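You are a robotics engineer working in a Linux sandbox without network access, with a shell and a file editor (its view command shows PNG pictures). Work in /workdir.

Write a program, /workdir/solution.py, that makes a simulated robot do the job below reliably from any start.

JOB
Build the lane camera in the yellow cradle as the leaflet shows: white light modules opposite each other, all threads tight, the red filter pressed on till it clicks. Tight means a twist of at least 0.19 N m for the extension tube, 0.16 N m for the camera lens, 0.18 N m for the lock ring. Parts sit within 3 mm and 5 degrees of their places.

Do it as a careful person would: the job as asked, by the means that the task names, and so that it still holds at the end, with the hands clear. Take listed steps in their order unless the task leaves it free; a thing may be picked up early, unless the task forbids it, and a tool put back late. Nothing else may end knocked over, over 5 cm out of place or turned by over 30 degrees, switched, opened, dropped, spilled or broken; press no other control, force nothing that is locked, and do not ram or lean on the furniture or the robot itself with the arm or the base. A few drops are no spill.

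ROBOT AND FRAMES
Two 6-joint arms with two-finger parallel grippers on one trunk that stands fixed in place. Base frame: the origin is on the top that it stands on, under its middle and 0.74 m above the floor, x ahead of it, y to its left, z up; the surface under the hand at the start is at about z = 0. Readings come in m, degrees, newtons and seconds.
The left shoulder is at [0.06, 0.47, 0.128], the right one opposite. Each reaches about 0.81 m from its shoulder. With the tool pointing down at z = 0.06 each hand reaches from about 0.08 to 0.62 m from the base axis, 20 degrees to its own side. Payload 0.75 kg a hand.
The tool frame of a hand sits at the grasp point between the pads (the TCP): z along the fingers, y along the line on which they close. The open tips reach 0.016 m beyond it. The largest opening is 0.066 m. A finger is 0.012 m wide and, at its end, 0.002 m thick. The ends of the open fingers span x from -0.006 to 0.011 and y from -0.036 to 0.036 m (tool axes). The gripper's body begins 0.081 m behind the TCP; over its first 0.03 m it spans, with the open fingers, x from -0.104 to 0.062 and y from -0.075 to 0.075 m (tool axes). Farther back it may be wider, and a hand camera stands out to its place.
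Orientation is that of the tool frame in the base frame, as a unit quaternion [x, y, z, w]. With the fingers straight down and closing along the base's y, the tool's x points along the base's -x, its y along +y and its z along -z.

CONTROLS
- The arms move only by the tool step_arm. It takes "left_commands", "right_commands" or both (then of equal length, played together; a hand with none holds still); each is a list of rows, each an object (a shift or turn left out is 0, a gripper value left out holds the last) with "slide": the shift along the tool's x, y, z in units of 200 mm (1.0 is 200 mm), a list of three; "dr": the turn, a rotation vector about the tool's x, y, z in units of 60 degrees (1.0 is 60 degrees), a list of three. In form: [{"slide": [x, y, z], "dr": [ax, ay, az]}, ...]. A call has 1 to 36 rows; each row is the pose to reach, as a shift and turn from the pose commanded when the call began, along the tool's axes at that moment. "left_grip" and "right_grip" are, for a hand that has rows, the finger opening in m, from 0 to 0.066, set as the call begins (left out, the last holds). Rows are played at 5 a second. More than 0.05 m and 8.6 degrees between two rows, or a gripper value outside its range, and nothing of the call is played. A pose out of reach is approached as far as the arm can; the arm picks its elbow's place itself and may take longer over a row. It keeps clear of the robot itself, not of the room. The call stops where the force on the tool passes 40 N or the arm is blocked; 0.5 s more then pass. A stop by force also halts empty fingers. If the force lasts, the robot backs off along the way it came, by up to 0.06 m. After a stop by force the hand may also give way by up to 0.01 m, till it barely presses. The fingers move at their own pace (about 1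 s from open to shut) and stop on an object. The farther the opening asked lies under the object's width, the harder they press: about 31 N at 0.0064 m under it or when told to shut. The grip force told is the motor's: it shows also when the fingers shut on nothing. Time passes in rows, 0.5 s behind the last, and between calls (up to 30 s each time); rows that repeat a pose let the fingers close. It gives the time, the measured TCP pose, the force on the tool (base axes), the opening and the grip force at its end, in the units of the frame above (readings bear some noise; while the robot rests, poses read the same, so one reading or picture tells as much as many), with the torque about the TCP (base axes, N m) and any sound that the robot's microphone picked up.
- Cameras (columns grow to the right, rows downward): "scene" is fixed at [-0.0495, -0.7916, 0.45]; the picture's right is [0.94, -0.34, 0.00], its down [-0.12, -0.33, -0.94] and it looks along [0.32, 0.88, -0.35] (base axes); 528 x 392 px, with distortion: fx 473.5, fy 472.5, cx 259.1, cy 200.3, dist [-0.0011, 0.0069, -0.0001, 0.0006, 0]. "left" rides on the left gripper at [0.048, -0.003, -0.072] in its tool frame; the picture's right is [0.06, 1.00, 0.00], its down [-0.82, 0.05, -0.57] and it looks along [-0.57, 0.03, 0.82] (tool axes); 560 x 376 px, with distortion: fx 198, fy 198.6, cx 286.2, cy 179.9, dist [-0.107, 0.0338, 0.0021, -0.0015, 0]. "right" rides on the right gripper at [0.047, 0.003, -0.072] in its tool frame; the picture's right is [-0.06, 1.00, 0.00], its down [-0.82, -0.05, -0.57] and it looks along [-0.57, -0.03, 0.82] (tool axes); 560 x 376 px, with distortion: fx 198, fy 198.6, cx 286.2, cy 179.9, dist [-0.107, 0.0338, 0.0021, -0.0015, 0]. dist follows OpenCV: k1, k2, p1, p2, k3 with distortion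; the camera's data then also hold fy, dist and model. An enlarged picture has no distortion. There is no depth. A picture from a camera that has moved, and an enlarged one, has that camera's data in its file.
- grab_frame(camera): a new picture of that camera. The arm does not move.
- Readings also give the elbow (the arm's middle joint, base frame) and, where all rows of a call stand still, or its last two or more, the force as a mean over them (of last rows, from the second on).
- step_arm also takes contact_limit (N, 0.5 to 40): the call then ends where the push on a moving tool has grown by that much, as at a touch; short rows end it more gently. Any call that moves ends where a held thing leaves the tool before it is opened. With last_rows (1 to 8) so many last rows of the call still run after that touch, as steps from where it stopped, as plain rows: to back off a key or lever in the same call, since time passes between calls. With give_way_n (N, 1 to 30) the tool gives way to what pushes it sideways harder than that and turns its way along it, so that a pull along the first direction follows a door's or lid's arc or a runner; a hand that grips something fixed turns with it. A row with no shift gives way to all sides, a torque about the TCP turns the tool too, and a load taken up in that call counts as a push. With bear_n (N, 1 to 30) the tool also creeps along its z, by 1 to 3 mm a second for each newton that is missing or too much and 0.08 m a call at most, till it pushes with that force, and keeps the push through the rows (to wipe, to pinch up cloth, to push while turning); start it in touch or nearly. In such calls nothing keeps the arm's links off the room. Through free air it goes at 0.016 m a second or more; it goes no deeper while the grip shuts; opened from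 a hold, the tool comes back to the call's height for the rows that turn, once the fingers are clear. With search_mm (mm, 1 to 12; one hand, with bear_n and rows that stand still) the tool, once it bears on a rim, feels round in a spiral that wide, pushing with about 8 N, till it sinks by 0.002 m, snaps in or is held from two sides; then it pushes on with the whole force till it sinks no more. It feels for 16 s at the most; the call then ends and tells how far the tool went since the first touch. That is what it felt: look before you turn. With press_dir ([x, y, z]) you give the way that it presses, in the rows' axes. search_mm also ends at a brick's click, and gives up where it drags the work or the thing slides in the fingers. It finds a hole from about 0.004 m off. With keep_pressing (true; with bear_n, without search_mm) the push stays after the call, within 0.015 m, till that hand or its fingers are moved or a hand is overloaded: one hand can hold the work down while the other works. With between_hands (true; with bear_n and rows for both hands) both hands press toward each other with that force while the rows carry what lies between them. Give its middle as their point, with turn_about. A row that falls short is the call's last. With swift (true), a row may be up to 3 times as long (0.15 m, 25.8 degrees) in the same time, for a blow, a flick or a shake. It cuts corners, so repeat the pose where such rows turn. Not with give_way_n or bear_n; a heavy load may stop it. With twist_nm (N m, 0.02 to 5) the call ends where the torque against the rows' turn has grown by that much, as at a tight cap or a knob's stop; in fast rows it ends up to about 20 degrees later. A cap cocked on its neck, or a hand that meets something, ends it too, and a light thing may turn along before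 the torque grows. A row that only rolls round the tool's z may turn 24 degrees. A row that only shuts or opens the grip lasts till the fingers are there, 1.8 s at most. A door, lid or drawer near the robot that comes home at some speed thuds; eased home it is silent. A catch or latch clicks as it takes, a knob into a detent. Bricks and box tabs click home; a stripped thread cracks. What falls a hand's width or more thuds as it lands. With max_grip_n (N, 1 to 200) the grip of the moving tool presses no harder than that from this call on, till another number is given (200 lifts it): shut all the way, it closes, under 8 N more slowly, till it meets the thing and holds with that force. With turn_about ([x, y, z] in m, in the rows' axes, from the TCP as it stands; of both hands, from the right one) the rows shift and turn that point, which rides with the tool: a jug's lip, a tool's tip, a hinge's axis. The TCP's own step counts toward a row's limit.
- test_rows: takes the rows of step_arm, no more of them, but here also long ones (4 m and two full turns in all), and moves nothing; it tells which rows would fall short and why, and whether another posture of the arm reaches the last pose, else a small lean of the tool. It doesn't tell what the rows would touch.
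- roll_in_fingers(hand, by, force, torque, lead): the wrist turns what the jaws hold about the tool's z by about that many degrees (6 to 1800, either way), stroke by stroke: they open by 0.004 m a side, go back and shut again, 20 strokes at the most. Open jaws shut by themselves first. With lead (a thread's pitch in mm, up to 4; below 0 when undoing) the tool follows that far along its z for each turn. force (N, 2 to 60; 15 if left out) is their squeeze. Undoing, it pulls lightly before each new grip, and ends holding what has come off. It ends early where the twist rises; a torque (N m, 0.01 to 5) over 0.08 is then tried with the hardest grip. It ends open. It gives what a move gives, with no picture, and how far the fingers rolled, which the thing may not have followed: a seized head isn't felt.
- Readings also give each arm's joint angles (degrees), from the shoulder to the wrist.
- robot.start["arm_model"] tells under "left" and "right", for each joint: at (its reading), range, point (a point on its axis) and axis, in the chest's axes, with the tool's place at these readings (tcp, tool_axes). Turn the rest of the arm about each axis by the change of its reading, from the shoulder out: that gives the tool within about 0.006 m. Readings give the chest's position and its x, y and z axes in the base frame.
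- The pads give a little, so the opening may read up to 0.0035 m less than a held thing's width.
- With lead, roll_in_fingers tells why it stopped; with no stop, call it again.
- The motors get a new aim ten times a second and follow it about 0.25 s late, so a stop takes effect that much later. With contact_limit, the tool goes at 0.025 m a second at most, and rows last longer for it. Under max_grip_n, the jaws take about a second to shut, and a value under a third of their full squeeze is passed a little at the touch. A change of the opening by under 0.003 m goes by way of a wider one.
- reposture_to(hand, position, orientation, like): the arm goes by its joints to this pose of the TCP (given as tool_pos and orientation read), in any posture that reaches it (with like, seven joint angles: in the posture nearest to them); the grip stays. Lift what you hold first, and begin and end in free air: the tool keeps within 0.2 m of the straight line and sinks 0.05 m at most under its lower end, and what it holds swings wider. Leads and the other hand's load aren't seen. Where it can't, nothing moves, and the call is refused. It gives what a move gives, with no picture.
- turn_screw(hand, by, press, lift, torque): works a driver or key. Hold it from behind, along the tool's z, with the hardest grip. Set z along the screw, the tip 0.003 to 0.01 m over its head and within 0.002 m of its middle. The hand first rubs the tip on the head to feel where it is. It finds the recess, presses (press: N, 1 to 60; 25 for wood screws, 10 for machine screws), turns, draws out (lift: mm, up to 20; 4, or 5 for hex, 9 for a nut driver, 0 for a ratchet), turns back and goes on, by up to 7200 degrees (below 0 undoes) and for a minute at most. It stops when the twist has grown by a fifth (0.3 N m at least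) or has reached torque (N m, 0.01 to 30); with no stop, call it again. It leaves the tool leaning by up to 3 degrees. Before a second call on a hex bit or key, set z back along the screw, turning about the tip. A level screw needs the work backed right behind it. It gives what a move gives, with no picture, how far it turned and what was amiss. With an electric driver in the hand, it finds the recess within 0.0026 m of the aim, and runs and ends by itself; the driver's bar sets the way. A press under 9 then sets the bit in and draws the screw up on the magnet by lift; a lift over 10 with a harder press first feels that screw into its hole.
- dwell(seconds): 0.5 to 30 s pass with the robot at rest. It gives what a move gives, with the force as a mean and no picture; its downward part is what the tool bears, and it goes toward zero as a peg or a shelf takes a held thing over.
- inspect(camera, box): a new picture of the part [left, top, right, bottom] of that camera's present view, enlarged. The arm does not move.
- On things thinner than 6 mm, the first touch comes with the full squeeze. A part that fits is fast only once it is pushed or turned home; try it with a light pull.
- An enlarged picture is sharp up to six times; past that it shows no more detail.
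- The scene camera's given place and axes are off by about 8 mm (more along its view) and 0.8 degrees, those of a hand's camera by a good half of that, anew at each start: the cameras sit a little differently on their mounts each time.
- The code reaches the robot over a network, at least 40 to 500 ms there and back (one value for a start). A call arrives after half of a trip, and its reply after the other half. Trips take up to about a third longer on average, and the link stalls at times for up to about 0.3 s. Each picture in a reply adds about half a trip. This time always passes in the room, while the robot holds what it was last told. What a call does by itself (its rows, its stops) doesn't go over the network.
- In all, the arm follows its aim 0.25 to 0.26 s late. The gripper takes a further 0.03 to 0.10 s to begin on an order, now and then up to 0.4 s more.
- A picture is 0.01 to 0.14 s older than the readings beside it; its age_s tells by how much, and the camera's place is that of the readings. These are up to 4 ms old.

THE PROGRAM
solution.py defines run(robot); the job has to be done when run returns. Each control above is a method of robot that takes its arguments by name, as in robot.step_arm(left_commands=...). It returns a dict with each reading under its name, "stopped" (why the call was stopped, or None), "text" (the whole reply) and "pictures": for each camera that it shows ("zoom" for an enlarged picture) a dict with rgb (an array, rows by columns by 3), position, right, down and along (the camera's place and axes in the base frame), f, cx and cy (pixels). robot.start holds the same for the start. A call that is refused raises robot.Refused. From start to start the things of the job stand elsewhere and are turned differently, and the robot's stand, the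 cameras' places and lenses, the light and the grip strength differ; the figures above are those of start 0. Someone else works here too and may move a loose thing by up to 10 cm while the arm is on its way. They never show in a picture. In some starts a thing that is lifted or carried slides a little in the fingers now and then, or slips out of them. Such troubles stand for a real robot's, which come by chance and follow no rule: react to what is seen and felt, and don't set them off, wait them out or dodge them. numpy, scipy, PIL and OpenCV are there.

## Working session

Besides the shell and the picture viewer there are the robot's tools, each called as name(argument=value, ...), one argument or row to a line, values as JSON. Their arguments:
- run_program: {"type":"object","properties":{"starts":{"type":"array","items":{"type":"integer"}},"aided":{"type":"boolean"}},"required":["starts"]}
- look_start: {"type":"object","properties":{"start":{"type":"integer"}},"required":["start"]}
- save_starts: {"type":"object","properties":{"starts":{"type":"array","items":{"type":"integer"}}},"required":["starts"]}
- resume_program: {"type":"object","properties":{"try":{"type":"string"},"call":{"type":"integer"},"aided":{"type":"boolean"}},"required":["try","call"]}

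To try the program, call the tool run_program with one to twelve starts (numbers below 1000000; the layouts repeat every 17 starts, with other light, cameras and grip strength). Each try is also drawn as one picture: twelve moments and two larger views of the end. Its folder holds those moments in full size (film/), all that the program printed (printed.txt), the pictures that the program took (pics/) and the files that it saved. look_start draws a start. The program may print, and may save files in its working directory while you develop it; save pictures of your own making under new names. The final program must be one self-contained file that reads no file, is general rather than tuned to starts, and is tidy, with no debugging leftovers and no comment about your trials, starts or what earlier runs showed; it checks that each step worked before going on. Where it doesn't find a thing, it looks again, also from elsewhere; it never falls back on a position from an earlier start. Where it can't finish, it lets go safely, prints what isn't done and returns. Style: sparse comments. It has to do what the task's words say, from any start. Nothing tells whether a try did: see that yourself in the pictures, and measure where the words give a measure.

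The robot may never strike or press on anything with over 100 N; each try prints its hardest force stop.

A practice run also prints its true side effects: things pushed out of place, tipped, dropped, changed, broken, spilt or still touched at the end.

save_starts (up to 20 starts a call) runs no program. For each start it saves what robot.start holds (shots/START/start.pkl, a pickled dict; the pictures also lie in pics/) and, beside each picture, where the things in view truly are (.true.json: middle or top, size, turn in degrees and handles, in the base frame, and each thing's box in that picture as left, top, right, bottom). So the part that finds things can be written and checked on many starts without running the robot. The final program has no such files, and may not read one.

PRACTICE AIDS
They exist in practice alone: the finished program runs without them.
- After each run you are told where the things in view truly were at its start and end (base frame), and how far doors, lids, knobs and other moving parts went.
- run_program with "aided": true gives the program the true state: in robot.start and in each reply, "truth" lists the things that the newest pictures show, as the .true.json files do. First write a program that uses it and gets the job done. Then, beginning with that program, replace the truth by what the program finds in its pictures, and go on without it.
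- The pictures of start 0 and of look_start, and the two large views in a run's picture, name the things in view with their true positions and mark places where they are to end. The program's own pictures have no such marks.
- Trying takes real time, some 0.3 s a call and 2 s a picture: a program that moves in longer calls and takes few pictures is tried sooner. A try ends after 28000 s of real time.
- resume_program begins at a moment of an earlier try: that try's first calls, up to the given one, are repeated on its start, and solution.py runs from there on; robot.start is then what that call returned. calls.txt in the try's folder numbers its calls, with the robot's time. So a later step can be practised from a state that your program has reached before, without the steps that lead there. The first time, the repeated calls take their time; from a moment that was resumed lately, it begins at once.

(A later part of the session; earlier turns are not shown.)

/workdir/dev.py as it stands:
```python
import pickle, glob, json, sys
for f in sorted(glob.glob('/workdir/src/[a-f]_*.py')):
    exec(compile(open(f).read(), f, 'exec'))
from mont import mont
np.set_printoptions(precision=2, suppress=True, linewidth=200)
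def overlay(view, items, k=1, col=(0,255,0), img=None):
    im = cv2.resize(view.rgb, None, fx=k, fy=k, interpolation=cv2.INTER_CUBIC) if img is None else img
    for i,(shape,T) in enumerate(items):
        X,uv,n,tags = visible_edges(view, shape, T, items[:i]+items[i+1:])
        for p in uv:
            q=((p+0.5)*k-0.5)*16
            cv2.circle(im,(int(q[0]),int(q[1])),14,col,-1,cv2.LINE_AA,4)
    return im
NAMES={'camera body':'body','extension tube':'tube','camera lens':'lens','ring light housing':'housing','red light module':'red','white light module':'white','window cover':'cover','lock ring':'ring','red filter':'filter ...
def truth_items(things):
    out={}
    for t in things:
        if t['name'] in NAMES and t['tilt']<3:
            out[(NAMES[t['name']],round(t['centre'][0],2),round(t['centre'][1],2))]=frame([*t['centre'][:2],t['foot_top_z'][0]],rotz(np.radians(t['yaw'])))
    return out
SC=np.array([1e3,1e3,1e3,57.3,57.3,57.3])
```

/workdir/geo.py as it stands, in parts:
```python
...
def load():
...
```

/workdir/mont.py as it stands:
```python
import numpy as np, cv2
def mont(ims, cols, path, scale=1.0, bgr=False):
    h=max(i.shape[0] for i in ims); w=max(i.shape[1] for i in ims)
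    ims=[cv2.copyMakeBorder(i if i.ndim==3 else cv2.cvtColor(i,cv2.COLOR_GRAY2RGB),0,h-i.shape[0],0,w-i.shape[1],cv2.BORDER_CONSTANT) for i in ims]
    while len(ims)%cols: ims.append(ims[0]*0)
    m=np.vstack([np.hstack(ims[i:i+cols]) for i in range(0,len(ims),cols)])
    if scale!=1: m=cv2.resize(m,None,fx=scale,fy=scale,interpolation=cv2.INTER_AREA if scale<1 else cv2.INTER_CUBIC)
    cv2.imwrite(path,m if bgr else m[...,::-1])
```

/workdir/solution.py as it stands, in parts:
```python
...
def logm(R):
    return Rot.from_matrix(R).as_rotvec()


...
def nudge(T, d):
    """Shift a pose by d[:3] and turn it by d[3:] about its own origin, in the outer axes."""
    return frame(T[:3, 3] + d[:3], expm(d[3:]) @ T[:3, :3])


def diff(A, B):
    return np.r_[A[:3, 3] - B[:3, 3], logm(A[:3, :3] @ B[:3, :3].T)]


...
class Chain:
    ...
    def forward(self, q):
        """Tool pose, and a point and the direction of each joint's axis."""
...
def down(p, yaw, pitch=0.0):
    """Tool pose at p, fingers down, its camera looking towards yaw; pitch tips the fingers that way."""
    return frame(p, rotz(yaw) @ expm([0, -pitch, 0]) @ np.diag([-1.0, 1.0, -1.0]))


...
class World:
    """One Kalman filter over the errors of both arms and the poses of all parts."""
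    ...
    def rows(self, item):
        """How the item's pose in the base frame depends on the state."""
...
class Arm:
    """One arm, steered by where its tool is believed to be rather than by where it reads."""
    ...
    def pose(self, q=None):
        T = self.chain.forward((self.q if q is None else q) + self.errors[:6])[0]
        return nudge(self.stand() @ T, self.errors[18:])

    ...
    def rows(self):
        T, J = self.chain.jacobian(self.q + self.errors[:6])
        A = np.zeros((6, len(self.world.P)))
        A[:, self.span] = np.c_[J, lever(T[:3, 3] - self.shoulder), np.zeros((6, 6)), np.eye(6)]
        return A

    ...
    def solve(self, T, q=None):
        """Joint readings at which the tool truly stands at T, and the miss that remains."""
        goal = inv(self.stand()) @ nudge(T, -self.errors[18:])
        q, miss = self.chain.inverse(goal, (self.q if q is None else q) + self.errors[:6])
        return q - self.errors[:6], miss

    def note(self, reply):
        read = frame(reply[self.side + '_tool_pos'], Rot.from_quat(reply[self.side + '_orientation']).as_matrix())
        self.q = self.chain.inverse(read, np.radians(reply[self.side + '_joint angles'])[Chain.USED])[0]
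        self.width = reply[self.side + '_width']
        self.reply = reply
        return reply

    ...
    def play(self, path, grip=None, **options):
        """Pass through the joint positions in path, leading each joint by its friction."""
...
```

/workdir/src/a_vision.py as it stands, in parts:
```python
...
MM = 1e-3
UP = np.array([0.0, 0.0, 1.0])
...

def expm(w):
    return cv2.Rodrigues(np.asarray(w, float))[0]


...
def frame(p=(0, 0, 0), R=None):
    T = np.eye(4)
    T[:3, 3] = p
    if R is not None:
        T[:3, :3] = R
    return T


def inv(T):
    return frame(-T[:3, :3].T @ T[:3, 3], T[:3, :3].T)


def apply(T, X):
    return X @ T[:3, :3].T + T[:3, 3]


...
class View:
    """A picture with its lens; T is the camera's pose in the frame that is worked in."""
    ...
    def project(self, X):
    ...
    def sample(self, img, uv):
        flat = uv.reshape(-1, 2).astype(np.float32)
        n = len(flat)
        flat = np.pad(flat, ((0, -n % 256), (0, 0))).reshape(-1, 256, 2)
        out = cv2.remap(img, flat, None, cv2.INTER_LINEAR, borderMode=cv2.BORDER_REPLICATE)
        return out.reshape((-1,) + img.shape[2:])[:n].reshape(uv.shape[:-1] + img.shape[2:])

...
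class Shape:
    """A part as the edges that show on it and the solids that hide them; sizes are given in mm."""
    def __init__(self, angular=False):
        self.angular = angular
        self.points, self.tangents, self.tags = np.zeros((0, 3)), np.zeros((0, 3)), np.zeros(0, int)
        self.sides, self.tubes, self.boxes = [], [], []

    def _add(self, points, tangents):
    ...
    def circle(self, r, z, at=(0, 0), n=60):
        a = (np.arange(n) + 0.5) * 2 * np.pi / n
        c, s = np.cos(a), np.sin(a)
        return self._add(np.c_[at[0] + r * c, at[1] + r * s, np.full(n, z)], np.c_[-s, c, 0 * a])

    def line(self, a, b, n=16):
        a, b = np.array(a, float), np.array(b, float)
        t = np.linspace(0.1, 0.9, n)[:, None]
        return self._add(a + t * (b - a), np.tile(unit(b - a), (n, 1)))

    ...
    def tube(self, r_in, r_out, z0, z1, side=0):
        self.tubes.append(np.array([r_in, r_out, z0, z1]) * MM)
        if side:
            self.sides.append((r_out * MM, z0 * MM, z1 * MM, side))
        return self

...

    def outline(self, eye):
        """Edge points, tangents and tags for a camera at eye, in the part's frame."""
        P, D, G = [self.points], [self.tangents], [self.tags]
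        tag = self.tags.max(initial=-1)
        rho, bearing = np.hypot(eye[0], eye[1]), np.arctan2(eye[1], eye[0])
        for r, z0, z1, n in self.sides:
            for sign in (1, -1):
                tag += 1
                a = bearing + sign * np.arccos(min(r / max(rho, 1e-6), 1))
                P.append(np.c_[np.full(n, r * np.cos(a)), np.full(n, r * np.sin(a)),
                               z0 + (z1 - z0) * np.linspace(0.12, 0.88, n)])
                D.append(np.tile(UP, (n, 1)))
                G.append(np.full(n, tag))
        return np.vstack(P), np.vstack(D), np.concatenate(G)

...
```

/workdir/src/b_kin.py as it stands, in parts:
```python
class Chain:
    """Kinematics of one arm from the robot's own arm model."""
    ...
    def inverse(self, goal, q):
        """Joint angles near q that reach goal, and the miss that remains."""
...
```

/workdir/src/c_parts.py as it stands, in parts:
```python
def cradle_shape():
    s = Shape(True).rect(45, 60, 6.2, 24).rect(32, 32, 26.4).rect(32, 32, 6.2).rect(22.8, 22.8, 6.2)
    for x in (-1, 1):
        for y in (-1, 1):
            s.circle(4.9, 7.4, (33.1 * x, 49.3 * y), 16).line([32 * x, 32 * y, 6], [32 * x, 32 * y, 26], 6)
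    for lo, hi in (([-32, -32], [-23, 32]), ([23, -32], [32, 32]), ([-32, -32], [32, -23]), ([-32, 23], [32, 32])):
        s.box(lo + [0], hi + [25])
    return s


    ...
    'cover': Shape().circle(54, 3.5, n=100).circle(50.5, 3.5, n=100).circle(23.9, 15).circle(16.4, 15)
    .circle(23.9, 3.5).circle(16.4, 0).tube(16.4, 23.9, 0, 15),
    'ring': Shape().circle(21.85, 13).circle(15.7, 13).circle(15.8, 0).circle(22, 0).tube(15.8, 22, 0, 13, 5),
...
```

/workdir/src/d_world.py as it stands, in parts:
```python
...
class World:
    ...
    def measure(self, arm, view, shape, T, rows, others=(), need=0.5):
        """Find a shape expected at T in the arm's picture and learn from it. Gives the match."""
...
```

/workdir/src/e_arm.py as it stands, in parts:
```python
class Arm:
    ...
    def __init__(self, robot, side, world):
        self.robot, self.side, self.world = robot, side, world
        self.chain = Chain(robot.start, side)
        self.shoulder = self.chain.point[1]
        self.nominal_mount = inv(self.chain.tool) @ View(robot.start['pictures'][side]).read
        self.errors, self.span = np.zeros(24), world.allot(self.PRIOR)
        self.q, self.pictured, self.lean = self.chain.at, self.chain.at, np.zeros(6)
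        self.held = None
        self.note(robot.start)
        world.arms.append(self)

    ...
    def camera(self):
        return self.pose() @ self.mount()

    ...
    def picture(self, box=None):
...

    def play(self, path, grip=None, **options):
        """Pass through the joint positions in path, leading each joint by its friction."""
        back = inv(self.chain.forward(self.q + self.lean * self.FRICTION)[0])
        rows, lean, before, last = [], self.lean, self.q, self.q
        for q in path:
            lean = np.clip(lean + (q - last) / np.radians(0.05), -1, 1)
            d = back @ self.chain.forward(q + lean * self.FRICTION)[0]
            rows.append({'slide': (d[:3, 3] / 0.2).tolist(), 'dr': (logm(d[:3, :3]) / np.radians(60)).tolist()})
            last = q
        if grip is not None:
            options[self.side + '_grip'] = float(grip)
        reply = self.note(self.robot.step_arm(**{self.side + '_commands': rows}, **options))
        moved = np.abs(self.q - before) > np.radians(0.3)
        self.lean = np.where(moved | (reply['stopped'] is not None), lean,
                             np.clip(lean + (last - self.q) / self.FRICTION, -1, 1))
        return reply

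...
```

run_program(
  starts=[9],
)

```text
start 9: the program ran to its end; ended at 112 s after 98 calls; force stops 0; side effects: none; picture: runs/010_start9/film.png
truly, at the start (base frame, m): camera body middle [0.404, 0.146, 0.026], turned 34.0 degrees; ring light housing middle [0.144, -0.159, 0.014], turned -48.0 degrees; white light module middle [0.221, -0.052, 0.011], turned -130.0 degrees; red light module middle [0.322, 0.08, 0.011], turned -173.0 degrees; red light module middle [0.434, -0.367, 0.011], turned 172.0 degrees; white light module middle [0.162, -0.34, 0.011], turned 90.0 degrees; red light module middle [0.288, -0.155, 0.011], turned -174.0 degrees; red light module middle [0.508, -0.277, 0.011], turned 50.0 degrees; window cover middle [0.413, -0.155, 0.008], turned -87.0 degrees; extension tube middle [0.311, 0.344, 0.012], turned 47.0 degrees; camera lens middle [0.126, 0.0, 0.044], turned -75.0 degrees; lock ring middle [0.408, 0.022, 0.007], turned -171.0 degrees; red filter middle [0.222, 0.057, 0.009], turned -22.0 degrees; leaflet middle [0.6, -0.001, 0.133], turned -89.0 degrees; optics holder middle [0.32, 0.23, 0.005], turned -90.0 degrees; module holder middle [0.3, -0.31, 0.005], turned -90.0 degrees
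truly, at the end (base frame, m): camera body middle [0.404, 0.146, 0.026], turned 34.0 degrees; ring light housing middle [0.144, -0.159, 0.014], turned -48.0 degrees; white light module middle [0.221, -0.052, 0.011], turned -130.0 degrees; red light module middle [0.322, 0.08, 0.011], turned -173.0 degrees; red light module middle [0.434, -0.367, 0.011], turned 172.0 degrees; white light module middle [0.162, -0.34, 0.011], turned 90.0 degrees; red light module middle [0.288, -0.155, 0.011], turned -174.0 degrees; red light module middle [0.508, -0.277, 0.011], turned 50.0 degrees; window cover middle [0.413, -0.155, 0.008], turned -87.0 degrees; extension tube middle [0.311, 0.344, 0.012], turned 47.0 degrees; camera lens middle [0.126, 0.0, 0.044], turned -75.0 degrees; lock ring middle [0.408, 0.022, 0.007], turned -171.0 degrees; red filter middle [0.222, 0.057, 0.009], turned -22.0 degrees; optics holder middle [0.32, 0.23, 0.005], turned -90.0 degrees; module holder middle [0.3, -0.31, 0.005], turned -90.0 degrees; steel nest pin middle [0.3, -0.486, 0.041], turned -90.0 degrees
[ 1.    1.   -1.    0.5   0.46 -1.  ]
4 2 [ 0.57 -0.22 -0.37  0.15  0.05 -0.17] [ 1.   -1.    1.   -0.89 -1.    1.  ]
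4 3 [ 0.57 -0.12 -0.37  0.15  0.05 -0.17] [ 1.  -1.   1.  -0.5 -1.   1. ]
4 4 [ 0.57  0.18 -1.17 -0.31 -0.09  0.35]
  d4 [ 0.07  0.58  2.93 -0.11 -0.2   0.09]
  d20 [ 0.37 -1.22  1.53 -0.21 -0.15 -0.06]
5 0 [-1.85 -0.18 -2.26  0.26  0.41 -0.43] [-1.  1. -1.  1.  1.  1.]
5 1 [-0.45 -0.98 -0.56 -0.03  0.11 -0.2 ] [-1. -1. -1. -1. -1.  1.]
5 2 [ 0.75 -0.38 -0.26  0.19 -0.31  0.49] [-1. -1.  1. -1. -1.  1.]
5 3 [-0.55 -0.28 -2.36  0.2   0.16 -0.2 ] [-1.   -1.    1.    1.   -0.54 -1.  ]
5 4 [-0.05  0.42  0.24  0.17  0.28 -0.09]
  d4 [ 1.05  0.02  1.34 -0.25  0.06  0.05]
  d20 [ 1.95  0.12  1.94 -0.39 -0.33  0.05]
6 0 [-0.52 -0.86 -2.86  0.1   0.2  -0.04] [-1.   -1.    1.   -1.   -0.83 -1.  ]
6 1 [-1.22  1.44 -0.96  0.47  0.41 -0.2 ] [-0.94 -1.   -1.   -1.    1.    0.36]
6 2 [ 0.48 -0.56  1.94 -0.47 -0.41 -0.04] [-0.92 -1.   -1.   -0.86 -1.    1.  ]
6 3 [-0.42  0.74  2.34 -0.05 -0.1   0.11] [-1.    1.   -0.84 -0.14  1.    0.22]
6 4 [ 0.48 -1.36  2.04 -0.57 -0.35  0.11]
  d4 [-0.52  1.04 -3.26  0.36  0.46 -0.04]
  d20 [ 0.88 -0.06  2.74 -0.1  -0.2   0.06]
7 0 [ 1.21  0.42 -1.3   0.    0.   -0.09] [ 1. -1.  1.  1.  1. -1.]
7 1 [-0.88  1.02 -0.4   0.3   0.21  0.07] [ 0.68 -1.   -1.    0.78  1.    1.  ]
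7 2 [ 0.22 -0.39  0.9  -0.27 -0.37  0.07] [-1.   -0.51 -1.    1.   -1.   -1.  ]
7 3 [-0.68 -0.58  1.1  -0.3  -0.21  0.07] [-1.  1. -1.  1.  1. -1.]
7 4 [-0.68 -0.08  1.1  -0.14 -0.18 -0.25]
  d4 [-0.48 -0.59 -0.5   0.27  0.37 -0.09]
  d20 [ 1.11  0.12 -0.   -0.07 -0.09 -0.09]
8 0 [-1.15  0.96 -1.25  0.09  0.13  0.28] [-1.    1.   -1.    0.63  1.    1.  ]
8 1 [ 0.25 -0.14 -0.05  0.11  0.02  0.28] [-1.    0.74 -1.   -0.14  0.25 -1.  ]
8 2 [ 0.65 -0.04 -1.05 -0.02  0.11 -0.28] [ 0.61 -1.    0.92  0.15 -0.34 -1.  ]
8 3 [ 1.05  1.06 -0.85  0.24 -0.07  0.06] [ 1.   -1.    0.17 -1.    0.91  1.  ]
8 4 [-0.35  0.16 -0.45 -0.06  0.34  0.17]
  d4 [ 0.85 -0.04  1.15 -0.09 -0.13  0.17]
  d20 [-0.05 -0.14  1.95 -0.19 -0.26 -0.06]
9 0 [ 0.45  1.28 -2.27  0.56  0.14 -0.01] [ 1.   1.  -1.   0.9  1.  -1. ]
9 1 [-1.35 -0.72 -1.57  0.25 -0.06 -0.08] [ 1.   -1.   -1.    1.   -0.88  0.66]
9 2 [-0.15 -0.92  1.13 -0.31 -0.19 -0.17] [-1.   -1.   -0.8   1.    0.57 -0.64]
9 3 [ 0.35 -0.72  1.43 -0.4  -0.12 -0.17] [-0.66  1.    0.7   0.76  1.    1.  ]
9 4 [ 0.25  0.08  0.33 -0.09  0.07  0.08]
  d4 [ 0.75  0.28  0.93  0.02 -0.16  0.08]
  d20 [ 0.65  0.38  0.53 -0.07 -0.09  0.08]
```

```bash
cd /workdir && head -42 runs/010_start9/printed.txt | cut -c1-150 | tail -22; python3 -c "
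from dev import *
s,log=pickle.load(open('runs/010_start9/data.pkl','rb'))
ims=[list(l[1]['pictures'].values())[0]['rgb'] for l in log]
mont([ims[0],ims[1],ims[4],ims[5]],2,'tmp/m.png')
s,log=pickle.load(open('runs/009_start9/data.pkl','rb'))
ch=Chain(s,'left'); M=inv(ch.tool)@View(s['pictures']['left']).read; q=ch.at; Q=[]
for l in log:
    if l[1]=='left' and l[0]=='move': q=np.radians(l[4]['left_joint angles'])[Chain.USED]
    if l[1]=='left' and l[0] in('frame','lash'): Q.append(ch.inverse(View(l[2]['pictures']['left']).read@inv(M),q)[0])
Q=np.degrees(Q); np.set_printoptions(precision=3); print(Q[-12:]-Q[-12])
"
```

```text
0 0 [ 0.86 -0.29 -0.81  0.05 -0.22 -0.17] [ 1.    1.   -1.    0.51 -1.    1.  ]
0 1 [-0.04  0.11 -0.41  0.34  0.07  0.19] [-0.63 -1.   -0.53  1.    1.    1.  ]
0 2 [ 0.76 -0.89  0.29 -0.2  -0.16 -0.03] [-0.88 -1.    1.    1.   -1.   -1.  ]
0 3 [-0.34 -0.69  0.39 -0.22 -0.05 -0.03] [-1.   -0.81  0.93  0.33  1.   -0.21]
0 4 [-1.44  1.21  0.59  0.29  0.29 -0.03]
  d4 [ 0.76 -1.09  1.69 -0.09 -0.13 -0.03]
  d20 [ 0.86  0.41  0.49 -0.45 -0.09 -0.17]
1 0 [-0.84 -0.27 -2.19  0.43 -0.15  0.26] [ 1.  1. -1. -1.  1. -1.]
1 1 [-0.34 -0.66 -1.09  0.15  0.43 -0.21] [-1.   -1.   -1.    1.   -0.63 -1.  ]
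1 2 [ 0.16 -0.16 -0.79  0.18  0.18 -0.1 ] [ 1. -1.  1. -1. -1.  1.]
1 3 [ 0.46  0.53 -0.89  0.07 -0.15  0.41] [ 1.   -0.89  1.    0.08 -1.    1.  ]
1 4 [ 0.36  0.94  1.41  0.11 -0.04  0.15]
  d4 [ 0.36  0.14  1.71 -0.18 -0.18 -0.1 ]
  d20 [ 0.46 -0.06  2.51 -0.48 -0.32 -0.1 ]
2 0 [ 0.15  0.29 -2.08  0.3   0.29 -0.1 ] [ 1.    1.   -1.    0.07  1.    1.  ]
2 1 [-0.05 -0.71 -1.58  0.25  0.06  0.04] [ 0.31 -1.    0.1  -0.7  -1.    0.41]
2 2 [-0.05 -0.71 -1.48  0.25  0.06  0.04] [-1.   -1.    1.    0.49 -1.   -1.  ]
2 3 [-0.35 -0.61 -3.08  0.25  0.06  0.04] [-1. -1.  1.  1. -1. -1.]
2 4 [-0.45  0.09  0.22 -0.    0.   -0.21]
  d4 [-0.55 -0.51  1.02 -0.22  0.05 -0.07]
  d20 [-0.15  0.29  0.42 -0.11  0.02  0.04]
3 0 [ 0.43  0.51  2.94 -0.61 -0.41 -0.32] [-1.   -1.    1.   -0.67 -1.   -1.  ]
[[ 0.     0.     0.     0.     0.     0.   ]
 [-0.075  0.016 -0.027  0.086  0.006 -0.004]
 [-0.061  1.049 -0.005  0.053 -0.34   0.041]
 [-0.062 -0.521  0.107  0.069 -0.192  0.08 ]
 [-0.058 -0.151  0.188  0.055  0.032  0.084]
 [-0.067 -0.059 -0.529  0.004 -0.098  0.072]
 [-0.056 -0.119 -0.015  0.257 -0.272 -0.014]
 [-0.051 -0.03  -0.025 -0.135 -0.044 -0.007]
 [-0.035  0.056 -0.125  0.119 -0.016  0.001]
 [-0.04   0.021 -0.039 -0.041 -0.481  0.001]
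 [-0.039  0.096 -0.11   0.072 -0.269  0.113]
 [-0.062  0.043 -0.     0.082 -0.317 -0.13 ]]
```

View /workdir/tmp/m.png

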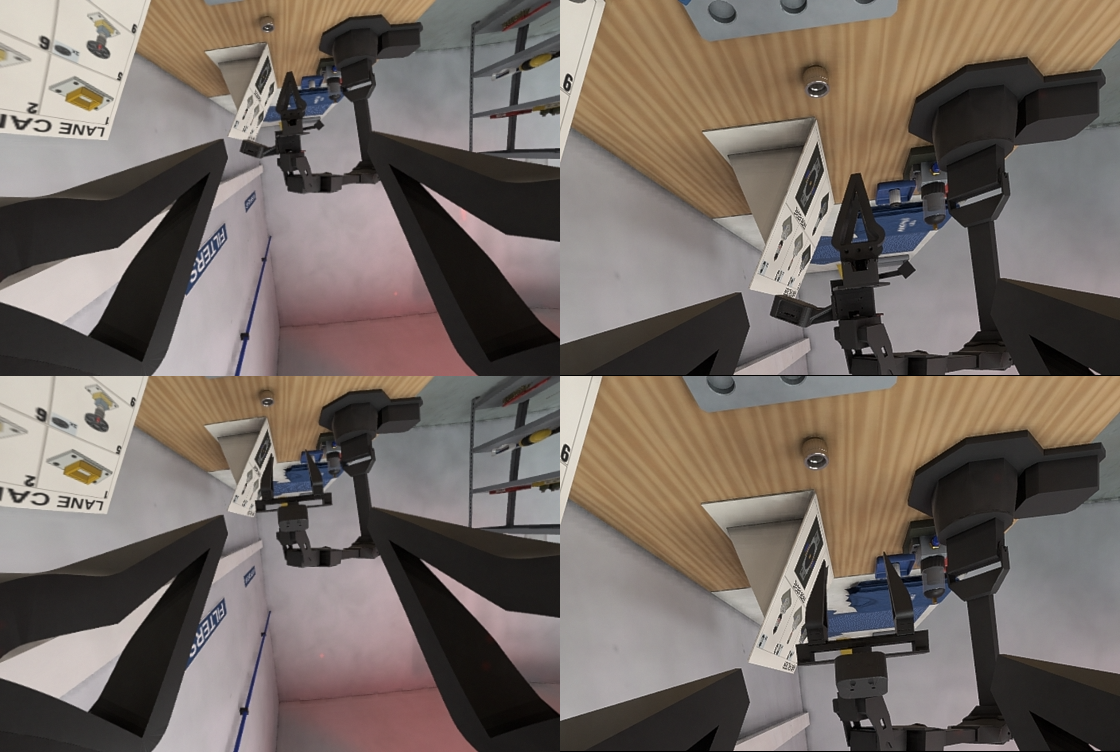

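```bash
cd /workdir && cat > an7.py <<'EOF'
from dev import *
s,log=pickle.load(open('runs/010_start9/data.pkl','rb'))
out=[]
for i,ax in((1,0),(5,1),(7,1)):
    tag,r,TL,TC,w=log[i]; v=View(list(r['pictures'].values())[0])
    k=2.2; a=np.arange(-120,120,1/k); z=np.arange(-190,40,1/k)
    A,Z=np.meshgrid(a,z); X=np.zeros(A.shape+(3,)); X[...,ax]=A; X[...,2]=Z
    im=v.sample(v.rgb,v.project(apply(TL,X*1e-3))); im=(255*(im/255.)**0.55).astype(np.uint8).copy()
    for t in range(-120,121,20):
        cv2.line(im,(int((t+120)*k),0),(int((t+120)*k),8),(0,255,0)); cv2.putText(im,str(t),(int((t+120)*k)-10,20),0,.33,(0,0,255))
        for u in range(-180,40,20): cv2.circle(im,(int((t+120)*k),int((u+190)*k)),1,(0,255,0),-1)
    for u in range(-180,40,20): cv2.putText(im,str(u),(0,int((u+190)*k)+3),0,.33,(0,0,255))
    out.append(im)
mont(out[:2],2,'tmp/m.png')
EOF
python3 an7.py
```

```text
(no output)
```

View /workdir/tmp/m.png

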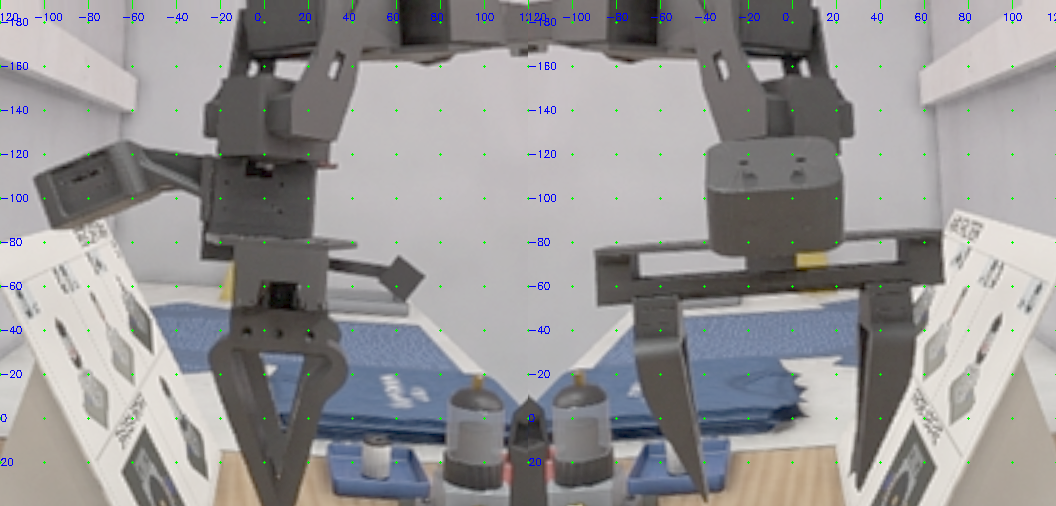

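```bash
cd /workdir && cat > exp_fine.py <<'EOF'

import pickle
def go(a,T,step=0.035):
    p=a.line(T,step)
    for i in range(0,len(p),36): a.play(p[i:i+36])
def raw(a,offs):
    c=a.q+a.lean*a.FRICTION; back=inv(a.chain.forward(c)[0]); rows=[]
    for o in offs:
        d=back@a.chain.forward(c+o)[0]
        rows.append({'slide': (d[:3, 3] / 0.2).tolist(), 'dr': (logm(d[:3, :3]) / np.radians(60)).tolist()})
    return a.note(a.robot.step_arm(**{a.side+'_commands':rows}))
def run(robot):
    w=World(); L,R=Arm(robot,'left',w),Arm(robot,'right',w); log=[]
    seed=int(robot.start['left_tool_pos'][1]*1e4); rng=np.random.default_rng(seed)
    go(R,down([0.28,-0.35,0.3],0))
    F=L.FRICTION
    for k in range(24):
        mode=['C','Cslow','B','A'][k%4]
        p=np.array([rng.uniform(0.22,0.31),rng.uniform(0.0,0.1),rng.uniform(0.13,0.18)])
        T=down(p,rng.uniform(-1.5,0.5)); go(L,T); qg=L.solve(T)[0]
        up=L.solve(nudge(T,np.r_[0,0,0.008,0,0,0]))[0]-qg
        dl=np.where(up>=0,1,-1)*np.maximum(np.abs(up),3.2*F)
        E=[]; Q=[]
        for i in range(4):
            e=qg-L.q
            if mode=='C': raw(L,[e+dl,e+dl,e+dl/2,e])
            if mode=='Cslow': raw(L,[e+dl,e+dl]+[e+dl*t for t in(.6,.3,.2,.1,.05,0)])
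            if mode=='B': raw(L,[e+F*t for t in(2,2,-1.6,-1.6,1.3,1.3,-1.1,-1.1,.9,.9,-.7,-.7,0)])
            if mode=='A': raw(L,[e/2,e])
            E.append(diff(L.pose(),T)); Q.append(L.q-qg)
        for dz in(0.004,0.02):
            T2=nudge(T,np.r_[0,0,-dz,0,0,0]); q2=L.solve(T2)[0]; raw(L,[(q2-qg)*t for t in(.25,.5,.75,1)]); qg=q2; E.append(diff(L.pose(),T2)); Q.append(L.q-q2)
        log.append((mode,E,Q,up))
    pickle.dump(log,open('data.pkl','wb'))
EOF
cat src/[a-e]_*.py exp_fine.py > solution.py
```

```text
(no output)
```

run_program(
  starts=[9,12],
)

```text
start 9: the program ran to its end; ended at 299 s after 169 calls; force stops 0; side effects: none; picture: runs/011_start9/film.png
truly, at the start (base frame, m): camera body middle [0.404, 0.146, 0.026], turned 34.0 degrees; ring light housing middle [0.144, -0.159, 0.014], turned -48.0 degrees; white light module middle [0.221, -0.052, 0.011], turned -130.0 degrees; red light module middle [0.322, 0.08, 0.011], turned -173.0 degrees; red light module middle [0.434, -0.367, 0.011], turned 172.0 degrees; white light module middle [0.162, -0.34, 0.011], turned 90.0 degrees; red light module middle [0.288, -0.155, 0.011], turned -174.0 degrees; red light module middle [0.508, -0.277, 0.011], turned 50.0 degrees; window cover middle [0.413, -0.155, 0.008], turned -87.0 degrees; extension tube middle [0.311, 0.344, 0.012], turned 47.0 degrees; camera lens middle [0.126, 0.0, 0.044], turned -75.0 degrees; lock ring middle [0.408, 0.022, 0.007], turned -171.0 degrees; red filter middle [0.222, 0.057, 0.009], turned -22.0 degrees; leaflet middle [0.6, -0.001, 0.133], turned -89.0 degrees; optics holder middle [0.32, 0.23, 0.005], turned -90.0 degrees; module holder middle [0.3, -0.31, 0.005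], turned -90.0 degrees
truly, at the end (base frame, m): camera body middle [0.404, 0.146, 0.026], turned 34.0 degrees; ring light housing middle [0.144, -0.159, 0.014], turned -48.0 degrees; white light module middle [0.221, -0.052, 0.011], turned -130.0 degrees; red light module middle [0.322, 0.08, 0.011], turned -173.0 degrees; red light module middle [0.434, -0.367, 0.011], turned 172.0 degrees; white light module middle [0.162, -0.34, 0.011], turned 90.0 degrees; red light module middle [0.288, -0.155, 0.011], turned -174.0 degrees; red light module middle [0.508, -0.277, 0.011], turned 50.0 degrees; window cover middle [0.413, -0.155, 0.008], turned -87.0 degrees; extension tube middle [0.311, 0.344, 0.012], turned 47.0 degrees; camera lens middle [0.126, 0.0, 0.044], turned -75.0 degrees; lock ring middle [0.408, 0.022, 0.007], turned -171.0 degrees; red filter middle [0.222, 0.057, 0.009], turned -22.0 degrees; optics holder middle [0.32, 0.23, 0.005], turned -90.0 degrees; steel nest pin middle [0.3, -0.486, 0.041], turned -90.0 degrees; steel nest pin middle [0.246, -0.486, 0.041], turned -90.0 degrees

start 12: the program ran to its end; ended at 336 s after 169 calls; force stops 0; side effects: none; picture: runs/011_start12/film.png
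truly, at the start (base frame, m): camera body middle [0.161, 0.093, 0.026], turned 1.0 degrees; ring light housing middle [0.14, -0.034, 0.014], turned 122.0 degrees; white light module middle [0.491, -0.307, 0.011], turned -44.0 degrees; red light module middle [0.276, -0.174, 0.011], turned -154.0 degrees; red light module middle [0.429, -0.21, 0.011], turned -29.0 degrees; white light module middle [0.437, -0.372, 0.011], turned -60.0 degrees; red light module middle [0.291, -0.111, 0.011], turned 56.0 degrees; red light module middle [0.203, -0.198, 0.011], turned 67.0 degrees; window cover middle [0.391, -0.098, 0.008], turned 91.0 degrees; camera lens middle [0.367, 0.154, 0.044], turned -55.0 degrees; lock ring middle [0.304, 0.402, 0.007], turned 85.0 degrees; red filter middle [0.28, -0.064, 0.009], turned -6.0 degrees; leaflet middle [0.589, 0.058, 0.133], turned -93.0 degrees; module holder middle [0.3, -0.26, 0.005], turned -90.0 degrees; optics holder middle [0.32, 0.28, 0.005], turned -90.0 degrees; steel nest pin middle [0.3, -0.436, 0.041], turned -90.0 degrees
truly, at the end (base frame, m): camera body middle [0.161, 0.093, 0.026], turned 1.0 degrees; ring light housing middle [0.14, -0.034, 0.014], turned 122.0 degrees; white light module middle [0.491, -0.307, 0.011], turned -44.0 degrees; red light module middle [0.276, -0.174, 0.011], turned -154.0 degrees; red light module middle [0.429, -0.21, 0.011], turned -29.0 degrees; white light module middle [0.437, -0.372, 0.011], turned -60.0 degrees; red light module middle [0.291, -0.111, 0.011], turned 56.0 degrees; red light module middle [0.203, -0.198, 0.011], turned 67.0 degrees; window cover middle [0.391, -0.098, 0.008], turned 91.0 degrees; camera lens middle [0.367, 0.154, 0.044], turned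 -55.0 degrees; lock ring middle [0.304, 0.402, 0.007], turned 85.0 degrees; red filter middle [0.28, -0.064, 0.009], turned -6.0 degrees; optics holder middle [0.32, 0.28, 0.005], turned -90.0 degrees; steel nest pin middle [0.3, -0.436, 0.041], turned -90.0 degrees; steel nest pin middle [0.246, -0.436, 0.041], turned -90.0 degrees; brass datum pin middle [0.354, -0.436, 0.041], turned -90.0 degrees
```

```bash
cd /workdir && python3 -c "
from dev import *
log=sum([pickle.load(open(f,'rb')) for f in glob.glob('runs/011*/data.pkl')],[])
for m in ['C','Cslow','B','A']:
    E=np.array([l[1] for l in log if l[0]==m])*SC; Q=np.degrees([l[2] for l in log if l[0]==m])
    print(m); print(np.c_[np.sqrt((E**2).mean(0)),np.sqrt((Q**2).mean(0))])
"
```

```text
C
[[1.52 2.83 7.67 0.82 0.55 0.39 0.18 1.13 0.84 0.24 0.42 0.45]
 [0.66 0.49 1.87 0.25 0.13 0.12 0.1  0.21 0.3  0.1  0.31 0.13]
 [0.55 0.45 0.98 0.17 0.12 0.11 0.07 0.16 0.24 0.13 0.23 0.14]
 [0.54 0.47 0.99 0.16 0.17 0.25 0.07 0.11 0.17 0.19 0.17 0.26]
 [0.64 0.63 1.32 0.22 0.16 0.24 0.11 0.14 0.22 0.19 0.2  0.26]
 [0.65 0.5  2.02 0.33 0.16 0.25 0.11 0.24 0.19 0.19 0.2  0.27]]
Cslow
[[1.55 2.06 7.83 0.86 0.5  0.28 0.18 1.14 0.73 0.19 0.44 0.21]
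 [0.69 0.29 2.   0.28 0.2  0.17 0.08 0.32 0.29 0.14 0.32 0.19]
 [0.54 0.43 0.8  0.23 0.2  0.15 0.08 0.18 0.26 0.16 0.31 0.2 ]
 [0.58 0.66 1.8  0.22 0.22 0.12 0.05 0.13 0.28 0.16 0.28 0.13]
 [0.43 0.49 1.69 0.16 0.19 0.13 0.06 0.13 0.22 0.16 0.22 0.14]
 [0.55 0.66 1.92 0.28 0.24 0.12 0.07 0.17 0.26 0.17 0.27 0.15]]
B
[[1.14 1.53 4.88 0.56 0.29 0.39 0.13 0.74 0.54 0.16 0.33 0.4 ]
 [0.56 0.77 1.62 0.28 0.13 0.12 0.08 0.15 0.17 0.17 0.19 0.17]
 [0.54 0.69 1.6  0.29 0.14 0.13 0.07 0.15 0.19 0.17 0.16 0.17]
 [0.54 0.81 1.49 0.26 0.17 0.21 0.06 0.12 0.19 0.17 0.2  0.22]
 [0.54 1.07 3.25 0.33 0.15 0.2  0.06 0.15 0.51 0.12 0.4  0.22]
 [0.63 1.16 6.91 0.67 0.35 0.18 0.05 0.55 0.58 0.1  0.44 0.21]]
A
[[1.3  1.57 3.01 0.52 0.29 0.22 0.1  0.43 0.48 0.15 0.22 0.26]
 [1.23 1.01 2.02 0.25 0.25 0.18 0.12 0.41 0.33 0.14 0.2  0.2 ]
 [0.88 0.75 1.49 0.14 0.16 0.12 0.07 0.27 0.21 0.11 0.13 0.14]
 [0.75 0.66 2.16 0.26 0.12 0.13 0.11 0.26 0.16 0.13 0.15 0.18]
 [1.16 1.53 5.07 0.66 0.3  0.13 0.12 0.34 0.52 0.16 0.24 0.18]
 [1.36 2.22 9.24 1.12 0.55 0.13 0.12 0.75 0.73 0.16 0.3  0.19]]
```

```bash
cd /workdir && ls runs/002_start0/pics runs/003_start9/pics runs/004_start0/pics | tr '\n' ' ' | cut -c1-1500; ls -t tmp | head -40 | tr '\n' ' '
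```

```text
runs/002_start0/pics: 000_left.json 000_left.png 000_right.json 000_right.png 000_scene.json 000_scene.png  runs/003_start9/pics: 000_left.json 000_left.png 000_right.json 000_right.png 000_scene.json 000_scene.png 003_scene.json 003_scene.png 004_zoom.json 004_zoom.png 005_zoom.json 005_zoom.png 006_zoom.json 006_zoom.png 007_zoom.json 007_zoom.png 008_zoom.json 008_zoom.png 009_zoom.json 009_zoom.png 010_zoom.json 010_zoom.png 011_zoom.json 011_zoom.png 012_zoom.json 012_zoom.png 013_zoom.json 013_zoom.png 014_zoom.json 014_zoom.png 015_zoom.json 015_zoom.png  runs/004_start0/pics: 000_left.json 000_left.png 000_right.json 000_right.png 000_scene.json 000_scene.png 
m.png a.png cam_009_start30.pkl cam_009_start12.pkl cam_009_start9.pkl cam_009_start13.pkl b.png m2.png m1.png 
```

```bash
cd /workdir && python3 -c "
from dev import *
ims=[cv2.imread(f)[...,::-1] for f in sorted(glob.glob('runs/003_start9/pics/*zoom.png'))]
mont(ims,4,'tmp/m.png',0.62)"
```

```text
(no output)
```

View /workdir/tmp/m.png

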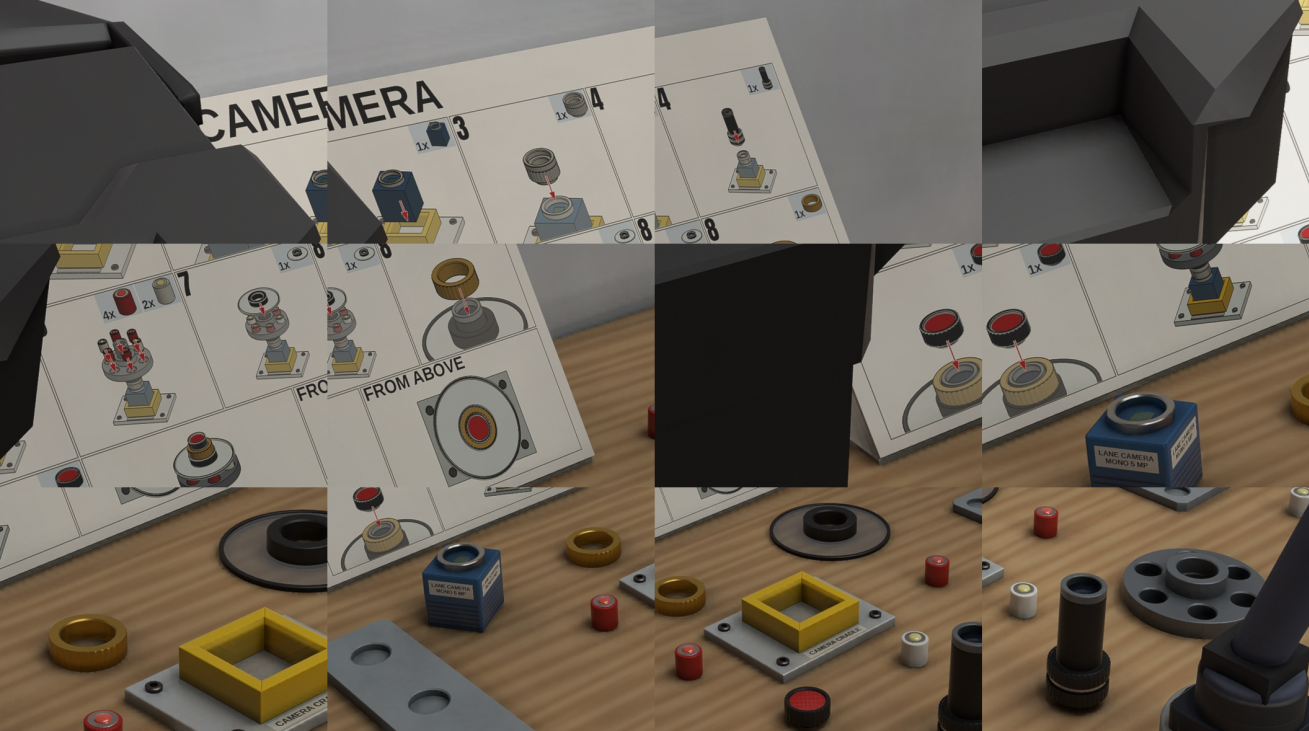

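```bash
cd /workdir && python3 - <<'EOF'
s=open('src/a_vision.py').read()
s=s.replace('''        self.sides, self.tubes, self.boxes = [], [], []
''','''        self.sides, self.tubes, self.boxes, self.glass = [], [], [], []
''')
s=s.replace('''    def outline(self, eye):''','''    def pane(self, r, z0, z1):
        self.glass.append(np.array([0, r, z0, z1]) * MM)
        return self

    def distance(self, P):
        """How far the points P lie outside the part, taken as having no holes."""
        rho, z = np.hypot(P[:, 0], P[:, 1]), P[:, 2]
        gaps = [np.c_[rho - r, np.maximum(z0 - z, z - z1)] for _, r, z0, z1 in self.tubes + self.glass]
        gaps += [np.maximum(lo - P, P - hi) for lo, hi in self.boxes]
        return np.min([np.linalg.norm(np.maximum(g, 0), axis=1) + np.minimum(g.max(1), 0) for g in gaps], axis=0)

    def outline(self, eye):''')
open('src/a_vision.py','w').write(s)
s=open('src/c_parts.py').read()
s=s.replace("        s.box(lo + [0], hi + [25])\n    return s\n","        s.box(lo + [0], hi + [25])\n    return s.box([-45, -60, 0], [45, 60, 6])\n")
s=s.replace(".tube(16.4, 23.9, 0, 15),",".tube(16.4, 23.9, 0, 15).pane(54, 0, 3.5),")
s+='''

def finger_edges(width):
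    """The straight edges of both fingers, in the tool's frame."""
    s = Shape()
    for side in (-1, 1):
        near, far, up = np.array([[7.85, -0.05, 15.6], [-1.2, -0.1, 15.5], [-12.4, 3.0, -15]]) + [0, width * 500, 0]
        s.line(near * [1, side, 1], far * [1, side, 1], 12).line(far * [1, side, 1], up * [1, side, 1], 24)
    return s


def finger_hull(width, side, steps=2):
    """Points round one finger, from its tip to its root."""
    tip = np.array([[x, y, 15.6] for x in (-1.2, 3.3, 7.9) for y in (0, 1.5)])
    root = np.array([[x, y, -45] for x in (-24, 3, 30) for y in (3, 24)])
    t = np.linspace(0, 1, steps)[:, None, None]
    return (((tip + t * (root - tip)).reshape(-1, 3) + [0, width * 500, 0]) * [1, side, 1]) * MM


def hand_cloud(width):
    """Points on the gripper in the tool's frame, and the room that each one needs."""
    fingers = np.vstack([finger_hull(width, side, 9) for side in (-1, 1)])
    blocks = [((-22, 0, 22), np.linspace(-75, 75, 7), (-70, -95)), ((45, 66), (-14, 14), (-66, -92)),
              ((-108, -70, -35), (-26, 0, 26), (-97, -140)), ((-32, 32), (-32, 32), (-120, -160, -200))]
    body = np.array([(x, y, z) for xs, ys, zs in blocks for x in xs for y in ys for z in zs]) * MM
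    return np.vstack([fingers, body]), np.r_[1 * MM + (0.0156 - fingers[:, 2]) * 0.06, np.full(len(body), 9 * MM)]
'''
open('src/c_parts.py','w').write(s)

s=open('src/e_arm.py').read()
a=s.index("    def play(self"); 
s=s[:a]+'''    def posture(self, T):
        """The natural joint readings for the tool pose T, or None if it is out of reach."""
        def bearings(pose):
            wrist = apply(pose, np.array([0, 0, -0.2])) - self.shoulder
            return np.array([np.arctan2(wrist[1], wrist[0]), np.arctan2(-pose[0, 1], pose[1, 1])])
        if self.stretch(T) > 0.62:
            return None
        swing, yaw = wrap(bearings(T) - bearings(self.chain.tool))
        q = self.chain.at.copy()
        q[0] += swing * np.sign(self.chain.axis[0, 2])
        q[5] = wrap(q[5] + (yaw - swing) * np.sign(self.chain.axis[5, 2]))
        q, miss = self.solve(T, q)
        room = np.minimum(q - self.chain.range[:, 0], self.chain.range[:, 1] - q)
        return q if miss < 1e-4 and room.min() > np.radians(5) and q[4] > np.radians(12) else None

    def stretch(self, T):
        return np.linalg.norm(apply(T, np.array([0, 0, -0.2])) - self.shoulder)

    def rows_for(self, path, lean):
        back = inv(self.chain.forward(self.q + self.lean * self.FRICTION)[0])
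        steps = [back @ self.chain.forward(q + s * self.FRICTION)[0] for q, s in zip(path, lean)]
        return [{'slide': (d[:3, 3] / 0.2).tolist(), 'dr': (logm(d[:3, :3]) / np.radians(60)).tolist()} for d in steps]

    def play(self, path, grip=None, **options):
        """Pass through the joint positions in path, leading each joint by its friction."""
        lean, anchor, leans = self.lean, self.q, []
        for q in path:
            moved = np.abs(q - anchor) > self.FRICTION + np.radians(0.1)
            lean = np.where(moved, np.sign(q - anchor), lean)
            anchor = np.where(moved | ((q - anchor) * lean > 0), q, anchor)
            leans.append(lean)
        if grip is not None:
            options[self.side + '_grip'] = float(np.clip(grip, 0, 0.066))
        reply = self.robot.step_arm(**{self.side + '_commands': self.rows_for(path, leans)}, **options)
        self.lean = lean
        return self.note(reply)

    def spaced(self, corners, step):
        """Joint positions from the present one through the corners, at most step apart at the tool."""
        path = [self.q]
        for q in corners:
            start = path[-1]
            turn = np.abs(q - start)
            size = max(np.linalg.norm(diff(self.pose(q), self.pose(start))[:3]) / step, turn[0] * 0.55 / step,
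                       (turn[3] + abs(q[0] - start[0] - q[5] + start[5]) + abs((q - start)[[1, 2, 4]].sum())) / 0.125)
            path += list(np.linspace(start, q, int(size) + 2)[1:])
        return path[1:]

    def follow(self, path, **options):
        for i in range(0, len(path), 36):
            reply = self.play(path[i:i + 36], **options)
            if reply['stopped']:
                break
        return reply

    def shift(self, d, step=8 * MM, **options):
        """Move straight by d from where the tool stands."""
        here, path = self.pose(), [self.q]
        n = min(int(np.linalg.norm(d) / step) + 1, 36)
        for k in range(1, n + 1):
            path.append(self.solve(frame(np.multiply(d, k / n)) @ here, path[-1])[0])
        return self.play(path[1:], **options)

    def grip(self, width, rows=1, **options):
        return self.play([self.q] * rows, grip=width, **options)

    def settle(self, goal, within=0.6 * MM, tries=4):
        """Come down on goal with every joint running the way it does in a descent, until it is met."""
        q = self.solve(goal)[0]
        up = self.solve(frame(0.006 * UP) @ goal, q)[0] - q
        up = np.where(up < 0, -1, 1) * np.maximum(np.abs(up), 3.2 * self.FRICTION)
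        for k in range(tries):
            e = diff(goal, self.pose())
            if k and np.hypot(*e[:2]) < within and abs(e[2]) < 3 * within:
                break
            self.play(self.spaced([q + up], 0.02) + [q + up, q + up / 2, q])
        return diff(goal, self.pose())

    def look(self, points=None):
        """A picture, enlarged round the points if any are given, with the fingers masked out."""
        box = None
        if points is not None:
            self.whole.T = self.camera()
            uv = self.whole.project(points)
            size = np.array([self.whole.w, self.whole.h])
            half = size / 2 * np.clip(((np.ptp(uv, axis=0) + 24) / size).max(), 1 / 5, 1)
            middle = np.clip((uv.min(0) + uv.max(0)) / 2, half, size - half)
            box = np.r_[middle - half, middle + half] if half[0] < 0.4 * size[0] else None
        view = self.picture(box)
        mask = np.zeros((view.h, view.w), np.uint8)
        for side in (-1, 1):
            uv = view.project(apply(self.pose(), finger_hull(self.width, side, 5)))
            cv2.fillConvexPoly(mask, cv2.convexHull(uv.clip(-5000, 5000).astype(np.int32)), 1)
        view.clear = cv2.dilate(mask, np.ones((3, 3)), iterations=int(view.f[0] / 120) + 1) == 0
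        return view

    def find_fingers(self):
        """Learn where the camera sits on the hand from the finger edges at several openings."""
        met = []
        for width in (0.03, 0.055, 0.012):
            self.grip(width, 2)
            view = self.picture([190, 100, 380, 228])
            rows = self.rows()
            met.append(self.world.measure(self, view, finger_edges(self.width), self.pose(), rows, need=0.45))
        return met
'''
s=s.replace("        self.nominal_mount = inv(self.chain.tool) @ View(robot.start['pictures'][side]).read\n","        self.whole = View(robot.start['pictures'][side])\n        self.nominal_mount = inv(self.chain.tool) @ self.whole.read\n")
open('src/e_arm.py','w').write(s)
s=open('src/a_vision.py').read()
s=s.replace('''def expm(w):''','''def wrap(a, period=2 * np.pi):
    return (a + period / 2) % period - period / 2


def expm(w):''')
open('src/a_vision.py','w').write(s)
EOF
python3 -c "
from dev import *
s=pickle.load(open('shots/0/start.pkl','rb'))
class R: start=s
w=World(); 
import time
for h in('left','right'):
    a=Arm(R,h,w); print(a.chain.axis, a.stretch(a.chain.tool))
    sg=1 if h=='left' else -1
    for r in(0.3,0.5,0.56,0.58,0.59,0.6):
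        T=down([0.06+r*.6,sg*(0.47-r*.8),0.03],0.3); t=time.time(); q=a.posture(T); print(r,round(a.stretch(T),3),None if q is None else np.degrees(q),round(time.time()-t,4))
"
```

```text
[[ 0.    0.   -1.  ]
 [ 0.61  0.79  0.  ]
 [ 0.61  0.79  0.  ]
 [-0.77  0.59 -0.24]
 [ 0.61  0.79  0.  ]
 [ 0.01 -0.01  1.  ]] 0.4975960480761388
0.3 0.317 [ 53.13   2.48 128.19   0.06  49.35  70.23] 0.0074
0.5 0.51 [53.13 35.   76.49  0.05 68.52 70.25] 0.0067
0.56 0.569 [53.13 48.64 51.32  0.05 80.06 70.26] 0.0086
0.58 0.589 [53.13 55.35 38.45  0.05 86.22 70.27] 0.0087
0.59 0.599 [53.13 60.27 28.86  0.05 90.89 70.27] 0.0089
0.6 0.609 None 0.0405
[[ 0.    0.    1.  ]
 [-0.82  0.57  0.  ]
 [-0.82  0.57  0.  ]
 [ 0.55  0.79  0.26]
 [-0.82  0.57  0.  ]
 [-0.01 -0.01 -1.  ]] 0.5882286216320628
0.3 0.317 [ 53.12   2.46 128.17   0.04  49.4   35.85] 0.0087
0.5 0.51 [53.12 35.   76.47  0.03 68.56 35.87] 0.0069
0.56 0.569 [53.12 48.64 51.29  0.03 80.1  35.88] 0.0067
0.58 0.589 [53.12 55.37 38.4   0.03 86.26 35.88] 0.0064
0.59 0.599 [53.12 60.29 28.8   0.03 90.95 35.88] 0.0068
0.6 0.609 None 0.0415
```

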